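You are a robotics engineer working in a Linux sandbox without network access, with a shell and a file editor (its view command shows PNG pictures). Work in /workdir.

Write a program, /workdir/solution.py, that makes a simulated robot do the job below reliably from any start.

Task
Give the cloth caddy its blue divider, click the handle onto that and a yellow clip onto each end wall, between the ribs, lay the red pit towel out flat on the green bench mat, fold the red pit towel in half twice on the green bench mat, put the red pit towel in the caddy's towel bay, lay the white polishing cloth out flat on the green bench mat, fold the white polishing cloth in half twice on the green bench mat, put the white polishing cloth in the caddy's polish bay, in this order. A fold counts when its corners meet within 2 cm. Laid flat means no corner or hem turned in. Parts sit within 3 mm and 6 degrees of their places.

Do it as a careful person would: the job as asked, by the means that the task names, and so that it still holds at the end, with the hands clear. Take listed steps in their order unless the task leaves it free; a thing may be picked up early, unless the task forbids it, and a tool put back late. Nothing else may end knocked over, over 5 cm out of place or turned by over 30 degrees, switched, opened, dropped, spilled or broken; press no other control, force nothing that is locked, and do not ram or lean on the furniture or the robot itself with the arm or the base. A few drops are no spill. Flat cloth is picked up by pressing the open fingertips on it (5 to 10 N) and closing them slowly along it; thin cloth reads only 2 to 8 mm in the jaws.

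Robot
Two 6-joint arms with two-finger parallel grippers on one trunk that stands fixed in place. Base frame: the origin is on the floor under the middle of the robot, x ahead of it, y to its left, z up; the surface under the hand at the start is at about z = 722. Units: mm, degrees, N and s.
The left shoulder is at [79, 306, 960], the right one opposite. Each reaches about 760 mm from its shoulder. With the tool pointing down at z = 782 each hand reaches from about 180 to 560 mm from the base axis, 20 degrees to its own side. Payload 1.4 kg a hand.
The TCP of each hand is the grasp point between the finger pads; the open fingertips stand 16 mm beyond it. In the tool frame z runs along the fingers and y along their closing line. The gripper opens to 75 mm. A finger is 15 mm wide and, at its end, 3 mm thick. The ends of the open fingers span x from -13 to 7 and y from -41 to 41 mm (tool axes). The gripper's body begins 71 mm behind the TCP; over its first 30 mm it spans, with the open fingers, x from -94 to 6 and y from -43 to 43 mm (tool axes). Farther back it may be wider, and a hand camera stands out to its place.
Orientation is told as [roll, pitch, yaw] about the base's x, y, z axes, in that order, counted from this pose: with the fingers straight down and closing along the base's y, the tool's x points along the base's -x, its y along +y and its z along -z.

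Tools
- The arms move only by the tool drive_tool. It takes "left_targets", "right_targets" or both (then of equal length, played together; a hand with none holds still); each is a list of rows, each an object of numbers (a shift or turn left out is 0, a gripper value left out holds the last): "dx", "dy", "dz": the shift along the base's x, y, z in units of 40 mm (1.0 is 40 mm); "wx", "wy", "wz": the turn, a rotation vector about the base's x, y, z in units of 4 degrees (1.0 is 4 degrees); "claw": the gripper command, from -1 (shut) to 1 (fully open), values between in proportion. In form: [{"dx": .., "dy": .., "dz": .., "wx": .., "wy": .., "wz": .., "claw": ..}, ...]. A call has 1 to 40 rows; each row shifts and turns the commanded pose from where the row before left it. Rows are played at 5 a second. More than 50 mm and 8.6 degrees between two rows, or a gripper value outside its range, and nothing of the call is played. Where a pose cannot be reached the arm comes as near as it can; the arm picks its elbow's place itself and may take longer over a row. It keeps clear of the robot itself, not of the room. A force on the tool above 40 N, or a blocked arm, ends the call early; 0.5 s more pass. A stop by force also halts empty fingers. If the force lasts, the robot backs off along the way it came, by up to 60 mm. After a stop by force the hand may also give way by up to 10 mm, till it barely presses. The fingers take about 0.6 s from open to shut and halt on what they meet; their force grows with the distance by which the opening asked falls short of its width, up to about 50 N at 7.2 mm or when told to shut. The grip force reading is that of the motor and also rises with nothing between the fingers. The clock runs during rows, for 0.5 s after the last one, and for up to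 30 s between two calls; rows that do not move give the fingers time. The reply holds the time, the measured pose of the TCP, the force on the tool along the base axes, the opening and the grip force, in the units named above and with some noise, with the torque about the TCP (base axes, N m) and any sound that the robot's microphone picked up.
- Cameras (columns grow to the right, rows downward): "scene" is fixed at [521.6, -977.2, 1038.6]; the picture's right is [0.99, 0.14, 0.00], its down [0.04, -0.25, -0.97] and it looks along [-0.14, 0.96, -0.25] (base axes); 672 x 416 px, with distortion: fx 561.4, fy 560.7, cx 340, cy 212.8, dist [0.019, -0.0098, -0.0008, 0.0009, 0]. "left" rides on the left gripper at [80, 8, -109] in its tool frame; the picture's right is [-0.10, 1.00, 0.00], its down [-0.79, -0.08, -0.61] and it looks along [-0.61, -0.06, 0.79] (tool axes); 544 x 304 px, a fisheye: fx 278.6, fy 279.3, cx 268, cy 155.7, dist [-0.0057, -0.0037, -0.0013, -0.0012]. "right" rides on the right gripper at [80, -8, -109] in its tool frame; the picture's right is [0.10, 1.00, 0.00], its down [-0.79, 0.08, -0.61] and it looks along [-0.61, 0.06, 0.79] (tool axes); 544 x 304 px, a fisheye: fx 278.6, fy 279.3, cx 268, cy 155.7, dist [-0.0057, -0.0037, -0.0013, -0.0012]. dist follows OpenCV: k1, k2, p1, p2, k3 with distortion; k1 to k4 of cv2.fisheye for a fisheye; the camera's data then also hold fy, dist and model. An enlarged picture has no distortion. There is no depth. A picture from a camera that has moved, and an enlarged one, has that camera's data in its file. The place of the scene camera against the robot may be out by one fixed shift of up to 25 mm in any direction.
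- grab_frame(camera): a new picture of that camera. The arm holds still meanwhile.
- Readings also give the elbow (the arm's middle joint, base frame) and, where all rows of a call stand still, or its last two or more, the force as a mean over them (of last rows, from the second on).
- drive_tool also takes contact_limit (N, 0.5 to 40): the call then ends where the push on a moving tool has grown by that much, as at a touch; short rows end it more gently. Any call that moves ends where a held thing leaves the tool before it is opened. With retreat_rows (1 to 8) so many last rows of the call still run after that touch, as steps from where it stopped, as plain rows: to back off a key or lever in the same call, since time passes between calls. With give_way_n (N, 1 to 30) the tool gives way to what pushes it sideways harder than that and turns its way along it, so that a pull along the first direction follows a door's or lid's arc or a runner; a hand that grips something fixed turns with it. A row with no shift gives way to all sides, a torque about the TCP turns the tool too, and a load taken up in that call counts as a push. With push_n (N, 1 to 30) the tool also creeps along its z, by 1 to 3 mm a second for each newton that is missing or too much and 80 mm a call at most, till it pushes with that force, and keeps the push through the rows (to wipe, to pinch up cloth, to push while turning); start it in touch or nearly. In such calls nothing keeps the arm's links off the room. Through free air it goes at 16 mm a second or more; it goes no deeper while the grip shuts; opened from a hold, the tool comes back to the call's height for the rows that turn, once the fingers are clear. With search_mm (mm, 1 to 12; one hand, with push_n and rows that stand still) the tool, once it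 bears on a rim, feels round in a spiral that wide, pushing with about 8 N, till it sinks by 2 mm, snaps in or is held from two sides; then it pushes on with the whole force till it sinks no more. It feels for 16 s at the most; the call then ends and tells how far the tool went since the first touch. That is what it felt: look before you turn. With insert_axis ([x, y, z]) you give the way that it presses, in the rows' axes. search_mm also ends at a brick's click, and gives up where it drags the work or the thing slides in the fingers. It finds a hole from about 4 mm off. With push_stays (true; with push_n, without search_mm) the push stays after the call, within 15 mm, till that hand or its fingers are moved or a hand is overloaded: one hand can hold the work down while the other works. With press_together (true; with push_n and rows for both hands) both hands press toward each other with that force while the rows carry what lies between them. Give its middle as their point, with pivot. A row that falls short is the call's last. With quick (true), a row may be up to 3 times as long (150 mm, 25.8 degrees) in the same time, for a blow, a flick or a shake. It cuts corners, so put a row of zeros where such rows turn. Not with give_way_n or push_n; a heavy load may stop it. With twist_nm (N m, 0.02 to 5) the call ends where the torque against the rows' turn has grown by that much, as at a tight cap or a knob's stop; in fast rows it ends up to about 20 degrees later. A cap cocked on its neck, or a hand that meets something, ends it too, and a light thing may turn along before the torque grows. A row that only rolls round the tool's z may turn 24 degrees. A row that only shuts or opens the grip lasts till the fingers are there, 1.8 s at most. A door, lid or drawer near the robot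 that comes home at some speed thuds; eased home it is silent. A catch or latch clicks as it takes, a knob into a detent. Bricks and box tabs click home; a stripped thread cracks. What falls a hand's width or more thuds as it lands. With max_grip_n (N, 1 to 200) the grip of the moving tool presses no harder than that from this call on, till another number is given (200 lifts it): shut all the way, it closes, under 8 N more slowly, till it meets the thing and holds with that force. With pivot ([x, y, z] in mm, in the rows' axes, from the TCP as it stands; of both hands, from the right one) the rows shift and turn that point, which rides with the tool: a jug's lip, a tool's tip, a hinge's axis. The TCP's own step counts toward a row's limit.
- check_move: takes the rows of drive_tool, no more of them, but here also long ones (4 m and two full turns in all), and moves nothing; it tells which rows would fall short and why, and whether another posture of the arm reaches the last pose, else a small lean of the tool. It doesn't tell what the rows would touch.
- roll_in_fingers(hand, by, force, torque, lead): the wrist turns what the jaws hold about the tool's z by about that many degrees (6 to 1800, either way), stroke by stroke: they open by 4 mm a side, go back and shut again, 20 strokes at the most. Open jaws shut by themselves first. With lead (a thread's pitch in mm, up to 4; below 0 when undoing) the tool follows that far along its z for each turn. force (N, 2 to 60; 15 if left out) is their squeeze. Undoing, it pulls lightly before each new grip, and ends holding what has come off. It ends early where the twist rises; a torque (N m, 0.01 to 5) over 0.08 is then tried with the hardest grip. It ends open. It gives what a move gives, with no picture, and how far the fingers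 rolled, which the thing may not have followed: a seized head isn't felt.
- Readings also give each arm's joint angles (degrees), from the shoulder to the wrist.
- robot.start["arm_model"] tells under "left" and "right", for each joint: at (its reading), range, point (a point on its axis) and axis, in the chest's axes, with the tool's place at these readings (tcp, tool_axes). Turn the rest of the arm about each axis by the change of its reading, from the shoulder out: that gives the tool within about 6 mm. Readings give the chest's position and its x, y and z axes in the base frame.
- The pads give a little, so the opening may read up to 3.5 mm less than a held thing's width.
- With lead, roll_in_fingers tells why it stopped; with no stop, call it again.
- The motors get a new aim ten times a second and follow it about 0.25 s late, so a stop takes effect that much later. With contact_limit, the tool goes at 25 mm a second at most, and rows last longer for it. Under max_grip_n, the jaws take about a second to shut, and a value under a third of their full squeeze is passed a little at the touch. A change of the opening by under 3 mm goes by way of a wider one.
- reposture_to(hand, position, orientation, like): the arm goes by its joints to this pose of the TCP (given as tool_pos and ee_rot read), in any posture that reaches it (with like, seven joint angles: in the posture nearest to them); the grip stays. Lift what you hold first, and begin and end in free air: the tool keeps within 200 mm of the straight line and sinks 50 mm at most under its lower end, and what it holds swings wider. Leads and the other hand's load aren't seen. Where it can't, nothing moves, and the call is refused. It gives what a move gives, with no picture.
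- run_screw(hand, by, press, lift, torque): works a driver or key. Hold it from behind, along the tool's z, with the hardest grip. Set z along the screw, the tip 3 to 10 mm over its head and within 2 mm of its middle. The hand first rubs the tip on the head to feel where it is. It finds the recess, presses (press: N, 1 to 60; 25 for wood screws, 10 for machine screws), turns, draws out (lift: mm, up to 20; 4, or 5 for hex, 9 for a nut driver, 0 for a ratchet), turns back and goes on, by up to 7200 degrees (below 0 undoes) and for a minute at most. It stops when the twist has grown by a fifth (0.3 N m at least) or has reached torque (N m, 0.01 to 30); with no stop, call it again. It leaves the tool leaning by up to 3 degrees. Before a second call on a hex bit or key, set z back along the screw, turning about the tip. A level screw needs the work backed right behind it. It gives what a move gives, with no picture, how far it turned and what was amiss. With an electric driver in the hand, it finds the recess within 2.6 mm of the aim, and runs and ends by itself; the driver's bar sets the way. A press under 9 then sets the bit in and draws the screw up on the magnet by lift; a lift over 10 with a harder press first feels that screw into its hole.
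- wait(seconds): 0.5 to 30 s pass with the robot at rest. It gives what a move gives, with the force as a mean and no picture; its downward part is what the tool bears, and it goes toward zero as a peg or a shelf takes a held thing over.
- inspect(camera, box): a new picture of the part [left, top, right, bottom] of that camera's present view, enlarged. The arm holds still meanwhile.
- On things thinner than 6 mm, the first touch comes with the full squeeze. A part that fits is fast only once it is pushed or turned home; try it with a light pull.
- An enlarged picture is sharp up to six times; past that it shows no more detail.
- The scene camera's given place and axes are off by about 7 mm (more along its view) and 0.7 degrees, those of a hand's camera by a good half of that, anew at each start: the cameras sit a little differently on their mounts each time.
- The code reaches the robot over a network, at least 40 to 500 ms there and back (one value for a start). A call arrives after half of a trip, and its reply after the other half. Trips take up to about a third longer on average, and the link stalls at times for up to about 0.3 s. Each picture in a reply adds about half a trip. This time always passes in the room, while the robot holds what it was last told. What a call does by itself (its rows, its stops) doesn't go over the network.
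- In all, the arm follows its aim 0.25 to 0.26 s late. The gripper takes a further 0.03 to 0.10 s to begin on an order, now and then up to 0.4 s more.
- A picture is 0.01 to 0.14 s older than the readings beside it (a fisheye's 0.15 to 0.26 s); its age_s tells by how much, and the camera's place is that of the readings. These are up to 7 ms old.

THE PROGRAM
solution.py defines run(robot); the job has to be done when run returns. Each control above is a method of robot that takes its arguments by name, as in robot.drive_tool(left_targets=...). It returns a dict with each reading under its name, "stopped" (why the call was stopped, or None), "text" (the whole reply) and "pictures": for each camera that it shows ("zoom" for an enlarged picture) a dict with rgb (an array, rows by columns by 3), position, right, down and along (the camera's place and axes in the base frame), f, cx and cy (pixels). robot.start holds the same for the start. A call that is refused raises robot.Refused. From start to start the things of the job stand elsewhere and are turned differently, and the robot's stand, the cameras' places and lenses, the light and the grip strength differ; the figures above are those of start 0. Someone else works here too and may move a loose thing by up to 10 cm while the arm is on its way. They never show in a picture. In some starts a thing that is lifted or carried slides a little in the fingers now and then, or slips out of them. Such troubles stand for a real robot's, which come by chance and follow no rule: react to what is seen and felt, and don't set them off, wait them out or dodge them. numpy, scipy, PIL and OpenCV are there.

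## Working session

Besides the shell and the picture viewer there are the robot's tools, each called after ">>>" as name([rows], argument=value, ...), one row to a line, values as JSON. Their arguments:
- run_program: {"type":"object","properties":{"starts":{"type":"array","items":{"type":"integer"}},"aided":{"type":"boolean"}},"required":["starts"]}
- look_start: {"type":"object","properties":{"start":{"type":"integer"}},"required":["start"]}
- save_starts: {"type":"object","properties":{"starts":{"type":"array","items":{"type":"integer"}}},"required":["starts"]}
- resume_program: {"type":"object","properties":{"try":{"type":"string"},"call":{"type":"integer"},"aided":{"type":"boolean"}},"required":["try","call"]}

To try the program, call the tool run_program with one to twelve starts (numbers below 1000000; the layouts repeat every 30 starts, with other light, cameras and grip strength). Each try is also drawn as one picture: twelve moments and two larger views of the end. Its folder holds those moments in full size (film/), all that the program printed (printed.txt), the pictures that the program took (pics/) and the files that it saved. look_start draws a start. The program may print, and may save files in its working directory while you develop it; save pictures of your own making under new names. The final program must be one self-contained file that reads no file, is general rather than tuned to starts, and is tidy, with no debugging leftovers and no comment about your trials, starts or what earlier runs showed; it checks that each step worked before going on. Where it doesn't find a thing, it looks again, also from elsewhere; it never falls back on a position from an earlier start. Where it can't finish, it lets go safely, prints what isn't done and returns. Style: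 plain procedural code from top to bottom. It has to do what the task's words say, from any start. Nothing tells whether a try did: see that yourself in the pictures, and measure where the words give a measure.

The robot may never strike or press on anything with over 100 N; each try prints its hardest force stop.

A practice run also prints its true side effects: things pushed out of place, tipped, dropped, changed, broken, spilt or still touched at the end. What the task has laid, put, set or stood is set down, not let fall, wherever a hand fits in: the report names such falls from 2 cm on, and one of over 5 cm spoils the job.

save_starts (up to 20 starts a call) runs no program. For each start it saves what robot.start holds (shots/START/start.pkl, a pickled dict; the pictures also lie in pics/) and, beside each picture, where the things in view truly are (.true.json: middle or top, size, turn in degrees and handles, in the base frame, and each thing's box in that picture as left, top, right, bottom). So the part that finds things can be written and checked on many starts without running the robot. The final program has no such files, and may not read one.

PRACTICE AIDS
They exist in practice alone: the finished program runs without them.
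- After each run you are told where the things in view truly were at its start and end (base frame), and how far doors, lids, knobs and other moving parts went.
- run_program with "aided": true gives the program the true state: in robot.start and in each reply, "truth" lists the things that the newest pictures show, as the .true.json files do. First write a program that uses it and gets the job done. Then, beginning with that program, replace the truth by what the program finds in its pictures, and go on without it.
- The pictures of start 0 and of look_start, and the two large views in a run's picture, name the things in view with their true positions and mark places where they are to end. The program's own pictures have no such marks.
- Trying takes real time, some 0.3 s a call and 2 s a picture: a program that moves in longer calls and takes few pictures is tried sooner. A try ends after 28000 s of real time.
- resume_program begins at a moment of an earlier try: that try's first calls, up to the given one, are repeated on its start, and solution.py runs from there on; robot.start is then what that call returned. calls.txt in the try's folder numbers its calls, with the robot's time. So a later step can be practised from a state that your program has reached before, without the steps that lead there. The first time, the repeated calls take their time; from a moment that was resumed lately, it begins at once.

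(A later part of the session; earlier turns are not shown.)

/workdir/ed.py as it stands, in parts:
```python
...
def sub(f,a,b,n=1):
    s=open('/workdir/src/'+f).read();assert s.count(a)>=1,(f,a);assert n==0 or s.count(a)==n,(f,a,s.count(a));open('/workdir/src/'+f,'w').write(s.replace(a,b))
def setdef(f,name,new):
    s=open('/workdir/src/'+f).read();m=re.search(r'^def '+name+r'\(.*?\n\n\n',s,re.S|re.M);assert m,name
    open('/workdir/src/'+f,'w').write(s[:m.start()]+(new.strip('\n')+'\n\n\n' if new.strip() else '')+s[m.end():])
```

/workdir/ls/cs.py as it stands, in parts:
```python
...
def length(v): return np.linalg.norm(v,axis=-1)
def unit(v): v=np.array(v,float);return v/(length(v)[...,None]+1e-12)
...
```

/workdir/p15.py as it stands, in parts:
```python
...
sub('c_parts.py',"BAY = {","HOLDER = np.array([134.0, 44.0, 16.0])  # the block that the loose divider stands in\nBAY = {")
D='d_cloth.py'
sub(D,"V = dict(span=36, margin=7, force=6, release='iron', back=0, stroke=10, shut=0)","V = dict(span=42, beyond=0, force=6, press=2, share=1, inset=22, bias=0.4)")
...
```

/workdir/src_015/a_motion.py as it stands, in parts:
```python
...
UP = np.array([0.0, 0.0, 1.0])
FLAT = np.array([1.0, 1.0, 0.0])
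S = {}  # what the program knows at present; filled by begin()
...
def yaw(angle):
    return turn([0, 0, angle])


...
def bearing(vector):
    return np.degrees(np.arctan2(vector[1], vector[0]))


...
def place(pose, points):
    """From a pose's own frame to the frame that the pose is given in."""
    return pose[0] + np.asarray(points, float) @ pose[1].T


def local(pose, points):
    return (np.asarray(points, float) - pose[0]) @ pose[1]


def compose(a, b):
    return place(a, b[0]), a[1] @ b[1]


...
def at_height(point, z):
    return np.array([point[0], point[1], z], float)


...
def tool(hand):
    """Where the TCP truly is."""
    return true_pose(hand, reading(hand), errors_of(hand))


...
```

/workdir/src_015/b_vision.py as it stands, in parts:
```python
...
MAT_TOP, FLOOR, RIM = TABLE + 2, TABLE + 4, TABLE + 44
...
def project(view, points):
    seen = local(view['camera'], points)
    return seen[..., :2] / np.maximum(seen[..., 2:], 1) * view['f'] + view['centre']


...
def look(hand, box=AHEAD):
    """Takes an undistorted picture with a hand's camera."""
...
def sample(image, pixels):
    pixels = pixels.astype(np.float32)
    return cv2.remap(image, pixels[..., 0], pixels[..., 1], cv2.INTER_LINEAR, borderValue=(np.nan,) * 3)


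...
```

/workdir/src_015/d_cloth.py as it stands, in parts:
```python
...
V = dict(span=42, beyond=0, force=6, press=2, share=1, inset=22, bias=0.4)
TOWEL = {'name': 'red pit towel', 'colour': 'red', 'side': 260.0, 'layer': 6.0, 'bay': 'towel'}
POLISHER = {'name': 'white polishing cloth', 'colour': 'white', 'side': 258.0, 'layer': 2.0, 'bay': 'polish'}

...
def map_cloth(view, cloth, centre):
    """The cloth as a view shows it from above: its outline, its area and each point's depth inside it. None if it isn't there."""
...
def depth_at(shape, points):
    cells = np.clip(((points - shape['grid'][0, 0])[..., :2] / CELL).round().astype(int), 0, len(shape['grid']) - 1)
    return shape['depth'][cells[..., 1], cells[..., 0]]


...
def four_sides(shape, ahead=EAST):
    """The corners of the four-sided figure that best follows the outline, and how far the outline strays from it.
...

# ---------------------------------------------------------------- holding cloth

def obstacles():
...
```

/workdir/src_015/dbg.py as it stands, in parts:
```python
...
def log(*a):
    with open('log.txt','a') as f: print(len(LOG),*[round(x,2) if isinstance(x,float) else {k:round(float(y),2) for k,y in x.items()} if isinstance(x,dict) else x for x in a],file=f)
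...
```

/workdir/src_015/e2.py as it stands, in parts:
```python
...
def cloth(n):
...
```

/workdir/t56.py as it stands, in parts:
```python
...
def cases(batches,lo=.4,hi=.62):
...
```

```bash
cd /workdir && cat > /tmp/p1.py <<'E'
from ed import *
f='d_cloth.py'
sub(f,'''# ---------------------------------------------------------------- holding cloth
''','''def look_closer(shape, point, radius):
    """An enlarged picture of the cloth round a point, from where the right hand stands. It is taken again while it is washed out."""
    ray, lens, views = local(compose(tool('right'), S['mount']['right']), point), S['lens'], []
    half = lens['f'] * np.arctan(radius / length(ray))
    x, y = np.clip([lens['cx'], lens['cy']] + lens['f'] * np.arctan2(length(ray[:2]), ray[2]) * unit(ray[:2]), [half, 8], [543 - half, 295])
    while len(views) < 4 and (not views or views[-1][0] > 247):
        view = look('right', [int(x - half), int(y - 8), int(x + half), int(y + 8)])
        views.append((np.percentile(np.nan_to_num(sample(view['rgb'].mean(2), project(view, shape['grid'])))[shape['depth'] > 0], 70), view))
    return min(views, key=lambda taken: taken[0])[1]


def best_path(scores, stiffness):
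    """One column for each row, such that the scores add up to most less a price on steps between neighbouring rows."""
    columns = np.arange(scores.shape[1])
    prices, totals = stiffness * (columns - columns[:, None]) ** 2, [scores[0]]
    for row in scores[1:]:
        totals.append(row + (totals[-1] - prices).max(1))
    path = [totals[-1].argmax()]
    for total in totals[-2::-1]:
        path.append((total - prices[path[-1]]).argmax())
    return np.array(path[::-1])


def top_edge(view, shape, cloth, start, end):
    """Follows a side of folded cloth counterclockwise. Gives points of the outline, and of the top layer's edge, which shows by its shadow."""
    along, depths = unit(end - start), np.arange(-30, 70, 0.5)
    grid = start + np.arange(4, length(end - start) - 3, 3)[:, None, None] * along + depths[:, None] * np.cross(UP, along)
    light = cv2.GaussianBlur(np.log(np.nan_to_num(sample(view['rgb'] @ np.float32([2, 0, 1]), project(view, grid))) + 30), (0, 0), 1.2, sigmaY=0.4)
    rise = np.roll(light, -3, 1) - np.roll(light, 3, 1)
    rough = depths[(depth_at(shape, grid) > 0).argmax(1)]
    border = np.where(np.abs(depths - rough[:, None]) < 5, rise * np.exp(light), -1).argmax(1)
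    inset = depths - depths[border, None]
    shadow = np.minimum(rise, np.roll(cv2.morphologyEx(light, cv2.MORPH_BLACKHAT, np.ones((1, 21))), 3, 1) + cloth['shadow'] * (inset < 7))
    scores = np.where(inset < 1.2 + 700 / view['f'], 0.3 + inset / 50, np.clip(shadow / cloth['shadow'], 0, 1) - inset / 250)
    stations = np.arange(len(grid))
    return grid[stations, border], grid[stations, np.where(inset < 1.2 + 700 / view['f'], border[:, None], np.arange(len(depths)))[stations, best_path(scores, 0.025)]]


def curve(points, degree):
    """A polynomial that gives the points' x from their y, ignoring strays."""
    trust = np.ones(len(points))
    for _ in range(5):
        line = np.polynomial.Polynomial.fit(points[:, 1], points[:, 0], degree, w=trust)
        trust = 1 / (1 + ((line(points[:, 1]) - points[:, 0]) / 2) ** 2)
    return line


def hems(view, shape, cloth, ahead):
    """The top and the bottom hem of cloth folded once, each as its right corner, middle and left corner. Ahead: from the fold to the hems."""
    corners = four_sides(shape, ahead)[0] + cloth['layer'] * UP
    pose = (corners[0] + corners[3]) / 2, yaw(bearing(corners[0] - corners[3]) - 90)
    outline, edge = (local(pose, points)[5:-5] for points in top_edge(view, shape, cloth, corners[3], corners[0]))
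    outline, edge, ends, slip = curve(outline, 4), curve(edge, 4), [], 0
    for side in (2, 0):
        outer, inner = (local(pose, points) for points in top_edge(view, shape, cloth, corners[side], corners[side + 1]))
        near = np.argsort(np.abs(edge(np.median(inner[:, 1])) - 26 - inner[:, 0]))[:11]
        ends.append(np.median(inner[near, 1]))
        slip += np.median((outer - inner)[near, 1])
    border, top, bottom = local(pose, shape['outline']), [], []
    for y in np.linspace(*ends, 3):
        inner = np.clip(y, ends[0] + 14, ends[1] - 14)
        crease = border[np.abs(border[:, 1] - inner) < 8, 0].min(initial=-90)
        hidden = min(outline(inner), cloth['side'] - 2 - cloth['layer'] + 2 * crease - edge(inner))
        top.append([edge(inner), y, 0])
        bottom.append([outline(inner) if outline(inner) - edge(inner) > 2 else hidden, y + slip, 0])
    return place(pose, top), place(pose, bottom)


# ---------------------------------------------------------------- holding cloth
''')
sub(f,"'layer': 6.0, 'bay'","'layer': 6.0, 'shadow': 0.1, 'bay'")
sub(f,"'layer': 2.0, 'bay'","'layer': 2.0, 'shadow': 0.03, 'bay'")
E
python3 /tmp/p1.py 2>&1 || (cp /tmp/p1.py p1.py && python3 p1.py); cat > t58.py <<'E'
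from t56 import *
import lib
ims=[]
for name,v,c,o,prs in cases(sys.argv[1:]):
    c=dict(c,**(TOWEL if c['colour']=='red' else POLISHER))
    shape=map_cloth(v,c,at_height(c['outline'].mean(0),MAT_TOP+1+c['layer']));ahead=unit((o.mean(0)-shape['middle'])*FLAT)
    w=v.get('close',v)
    top,bot=hems(w,shape,c,ahead);u=unit((top[2]-top[0])*FLAT);n=np.cross(u,UP);s=name+' '+c['colour'][0]
    for k in(0,2):
        p=min(prs,key=lambda p:length(o[list(p)].mean(0)-top[k]));t,b=sorted(p,key=lambda i:-o[i,2])
        s+='  | true %3d,%3d est %3d,%3d'%((o[b]-o[t])@n,(o[b]-o[t])@u,(bot[k]-top[k])@n,(bot[k]-top[k])@u)
    print(s,' mid %.1f'%((bot[1]-top[1])@n))
    org=(top[0]+top[2])/2;g=org+np.arange(-150,150,.5)[None,:,None]*u+np.arange(-45,45,.5)[:,None,None]*-n
    px=project(w,g).astype(np.float32);l=cv2.remap(w['rgb'],px[...,0],px[...,1],cv2.INTER_CUBIC)[...,0];m=np.median(l[150:,100:500])
    e=cv2.cvtColor(np.clip(128+(np.log(l.clip(1))-np.log(m))*(400 if c['colour']=='red' else 900),0,255).astype(np.uint8),8)
    cs=four_sides(shape,ahead)[0]+c['layer']*UP
    def mark(P,col,r):
        for q in P-org: cv2.circle(e,(int((q@u+150)*2),int((45-q@n)*2)),r,col,-1)
    for a,b in((3,0),(2,3),(0,1)):
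        O,T=top_edge(w,shape,c,cs[a],cs[b]);mark(O,(0,255,0),0);mark(T,(0,0,255),1)
    mark(top,(255,0,255),3);mark(bot,(255,255,0),3);cv2.putText(e,name,(200,174),0,.45,(0,255,255));ims.append(e)
ims=ims[:21]
while len(ims)%3: ims.append(ims[0]*0)
cv2.imwrite('v/a.png',np.vstack([np.hstack(ims[i:i+3]) for i in range(0,len(ims),3)]))
E
python3 t58.py 015
```

```text
015_114:91 r  | true  16, 10 est  11,  0  | true  -7,  9 est   6,  0  mid 3.9
015_114:188 w  | true  25, 11 est  23,  7  | true   2, 13 est   5,  5  mid 14.9
015_60:113 r  | true   0, -8 est  -2, -4  | true  23,-11 est  19, -6  mid 7.0
015_62:82 r  | true  12,  0 est   7,  3  | true   6,  0 est   1,  3  mid 8.3
015_62:159 w  | true -14, -1 est  -6,  0  | true   5, -1 est   2,  0  mid -1.4
015_63:87 w  | true   0, -7 est   6, -3  | true   8, -6 est   8, -3  mid 2.6
015_63:198 r  | true   3, -8 est   4,  3  | true  24,-10 est  19,  2  mid 10.7
015_66:68 r  | true  10, -7 est  10,  0  | true  32, -6 est  28, -1  mid 21.2
015_66:76 r  | true   8, -6 est  10, -1  | true  38, -6 est  32, -3  mid 26.6
015_68:84 r  | true  11, -2 est   9,  2  | true  25, -2 est  23,  1  mid 18.2
015_68:175 w  | true  -1, -1 est   3,  3  | true  11,  6 est   3,  3  mid 3.4
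015_70:72 r  | true  -4, -5 est  -6,  0  | true   4, -4 est  -4,  0  mid -2.7
015_70:151 w  | true -27,-12 est  25,  9  | true   2,-13 est  -2,  6  mid 13.1
015_71:139 w  | true  29,  3 est  -5, -4  | true  10,-15 est   8, -5  mid -0.3
015_71:240 w  | true  30, 17 est  26, 12  | true   0, 23 est   7, 11  mid 15.6
015_71:249 w  | true  17,  6 est  17,  7  | true  12, 19 est  14,  7  mid 22.2
015_85:81 w  | true   0,-10 est   3, -3  | true   2, -3 est  -2, -3  mid 0.3
015_85:203 w  | true -18, -3 est  17, 10  | true   4,  2 est   4,  9  mid 11.5
015_89:84 w  | true  26, 14 est  24, 13  | true   1, 14 est   1, 11  mid 14.3
015_89:214 r  | true   0,  2 est -10,  0  | true  -3,  1 est  -8,  0  mid -7.3
```

View /workdir/v/a.png

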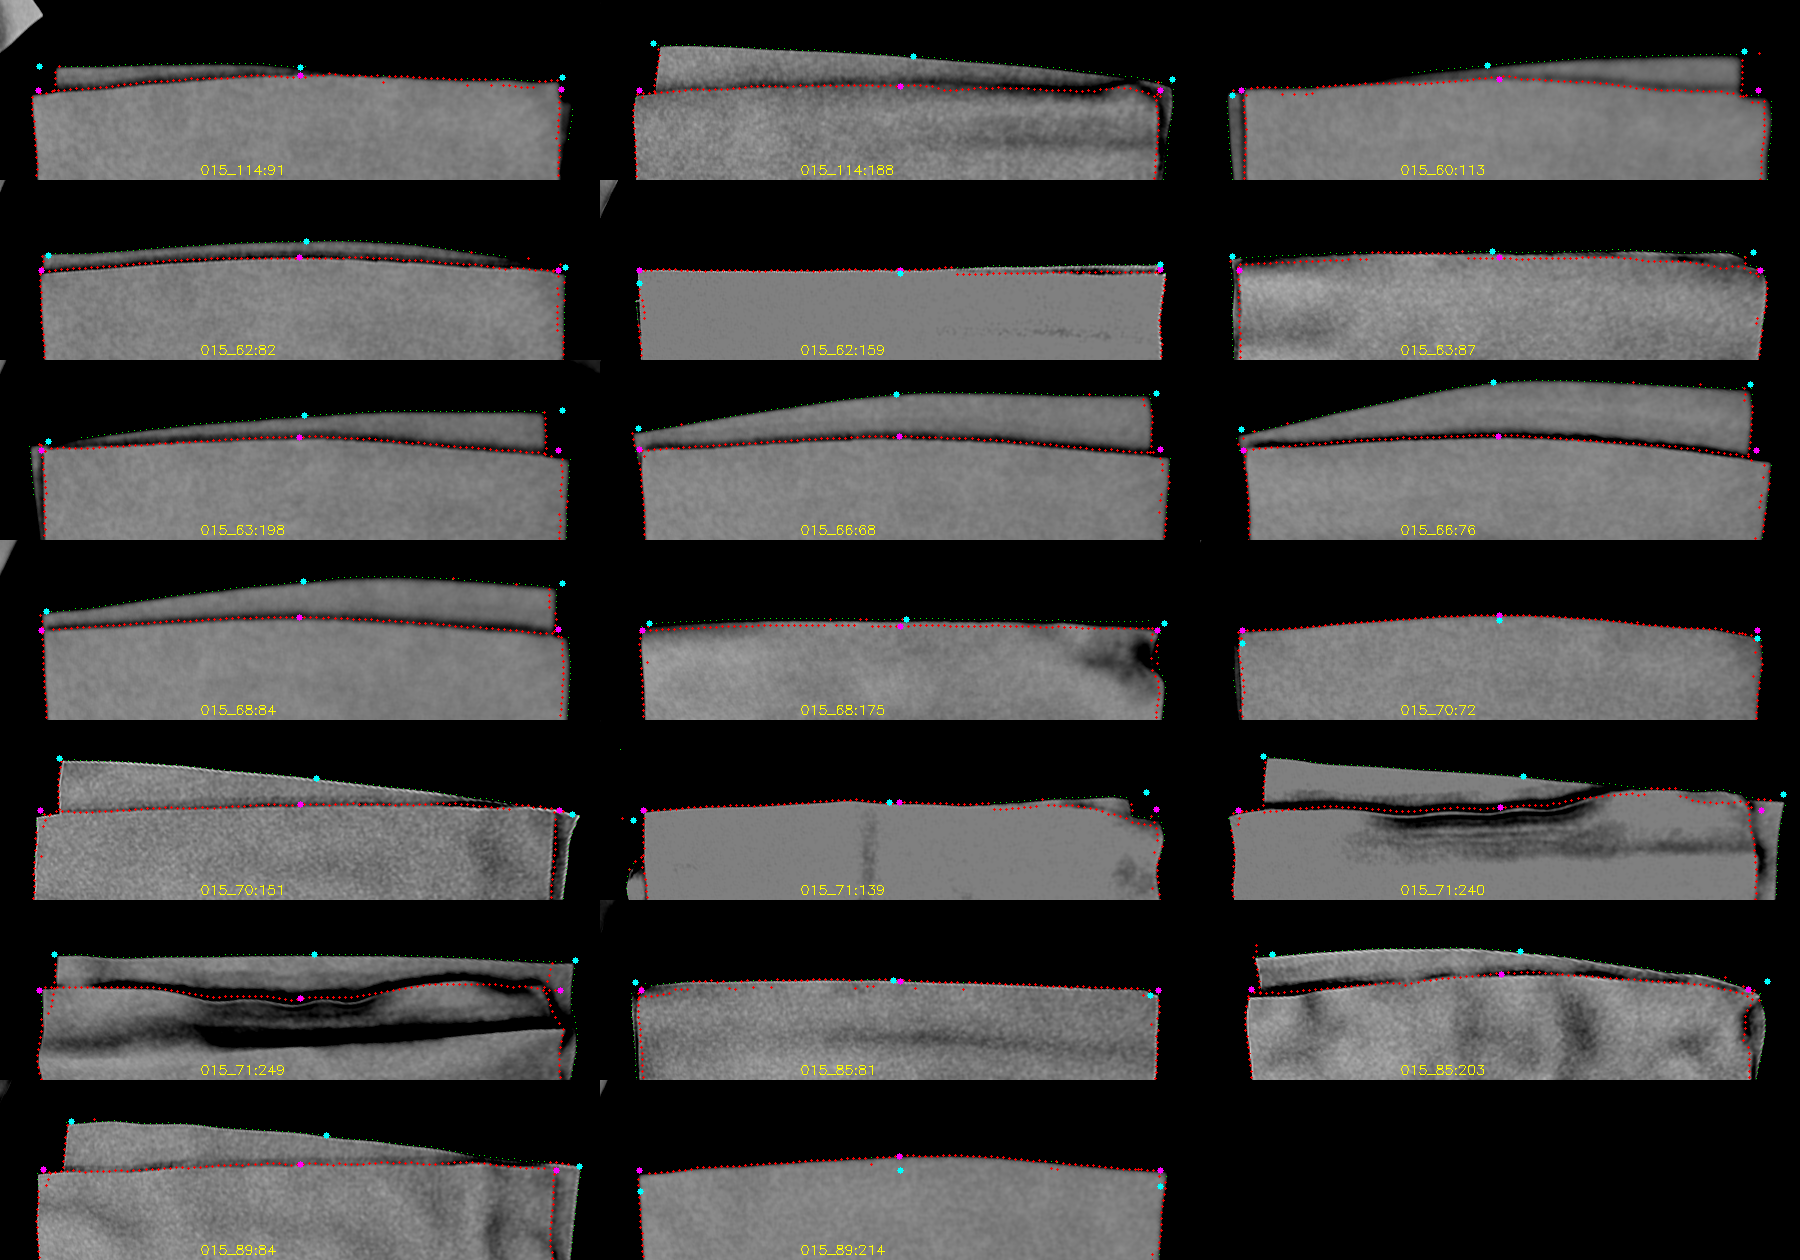

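```bash
cd /workdir && cat > p1.py <<'E'
from ed import *
f='d_cloth.py'
setdef(f,'top_edge','''
def border_of(colours, inward):
    """For rows of colours that cross from the mat onto cloth, the column where the cloth begins. Inward: about how far in each one lies."""
    red, green, _ = np.median(colours[np.abs(inward - 6) < 2], 0) + np.median(colours[np.abs(inward + 6) < 2], 0)
    outside = np.where(np.abs(inward) > 7, inward < 0, colours[..., 0] * green < colours[..., 1] * red)
    return np.cumsum(outside - 0.5, 1).argmax(1)


def top_edge(view, shape, cloth, start, end):
    """Follows a side of folded cloth counterclockwise. Gives points of the outline, and of the top layer's edge, which shows by its shadow."""
    along, depths = unit(end - start), np.arange(-30, 70, 0.5)
    grid = start + np.arange(4, length(end - start) - 3, 3)[:, None, None] * along + depths[:, None] * np.cross(UP, along)
    colours = np.nan_to_num(sample(view['rgb'], project(view, grid)))
    border = border_of(colours, depths - depths[(depth_at(shape, grid) > 0).argmax(1), None])
    inset, light = depths - depths[border, None], cv2.GaussianBlur(np.log(colours @ np.float32([2, 0, 1]) + 30), (0, 0), 1.2, sigmaY=0.4)
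    shadow = np.minimum(np.roll(light, -3, 1) - np.roll(light, 3, 1), 1.5 * np.roll(cv2.morphologyEx(light, cv2.MORPH_BLACKHAT, np.ones((1, 21))), 3, 1))
    path = best_path(np.where(inset < 2.5, 0.3 + np.minimum(inset, 0) / 50, np.clip(shadow / cloth['shadow'], 0, 1) - inset / 250), 0.025)
    stations = np.arange(len(grid))
    return grid[stations, border], grid[stations, np.where(inset[stations, path] < 2.5, border, path)]
''')
sub(f,'''        near = np.argsort(np.abs(edge(np.median(inner[:, 1])) - 26 - inner[:, 0]))[:11]
        ends.append(np.median(inner[near, 1]))
        slip += np.median((outer - inner)[near, 1])''','''        near = np.argsort(np.abs(edge(0.9 * np.median(inner[:, 1])) - 20 - inner[:, 0]))[:9]
        ends.append(np.median(inner[near, 1]))
        slip += 1.2 * np.median((outer - inner)[near, 1])''')
sub(f,"cloth['side'] - 2 - cloth['layer'] + 2 * crease","cloth['side'] - 4 + 2 * crease")
E
python3 p1.py; sed -n 100,103p src/b_vision.py; python3 t58.py 015
```

```text
def sample(image, pixels):
    pixels = pixels.astype(np.float32)
    return cv2.remap(image, pixels[..., 0], pixels[..., 1], cv2.INTER_LINEAR, borderValue=(np.nan,) * 3)

015_114:91 r  | true  16, 11 est  11,  0  | true  -7,  9 est -12,  0  mid 2.1
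015_114:188 w  | true  25, 11 est  23, 10  | true   2, 13 est   5,  8  mid 15.6
015_60:113 r  | true   0, -8 est   0,-10  | true  23,-11 est  16,-11  mid 4.9
015_62:82 r  | true  12,  0 est   8,  0  | true   6,  0 est   4,  0  mid 9.3
015_62:159 w  | true -14, -1 est  -8,  0  | true   5, -1 est   8,  0  mid -4.5
015_63:87 w  | true   0, -7 est   0, -5  | true   7, -7 est  12, -6  mid -0.3
015_63:198 r  | true   3, -8 est   2, -6  | true  24,-10 est  21, -8  mid 10.7
015_66:68 r  | true  10, -7 est  11,  0  | true  32, -6 est  29, -1  mid 22.0
015_66:76 r  | true   8, -6 est  12, -1  | true  38, -6 est  34, -3  mid 27.8
015_68:84 r  | true  11, -2 est   9,  0  | true  25, -2 est  24, -1  mid 18.8
015_68:175 w  | true  -1, -1 est  -3,  0  | true  11,  6 est  -5,  0  mid -1.0
015_70:72 r  | true  -4, -5 est  -4,  0  | true   4, -4 est  -2,  0  mid -0.9
015_70:151 w  | true -27,-13 est  26, 12  | true   2,-13 est  -6,  8  mid 13.7
015_71:139 w  | true  29,  3 est  -6,  0  | true  10,-15 est  14,  0  mid -0.2
015_71:240 w  | true  31, 15 est  25, 13  | true   1, 23 est  27, 13  mid 24.9
015_71:249 w  | true  17,  6 est  18, 10  | true  12, 19 est  15, 10  mid 23.2
015_85:81 w  | true   0,-10 est  32,  0  | true   2, -3 est  34,  0  mid 32.3
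015_85:203 w  | true -18, -3 est  18, 13  | true   4,  2 est   5, 12  mid 12.2
015_89:84 w  | true  26, 14 est  24, 17  | true   0, 14 est  -8, 14  mid 14.7
015_89:214 r  | true   0,  2 est  -8,  0  | true  -3,  1 est  -5,  0  mid -4.9
```

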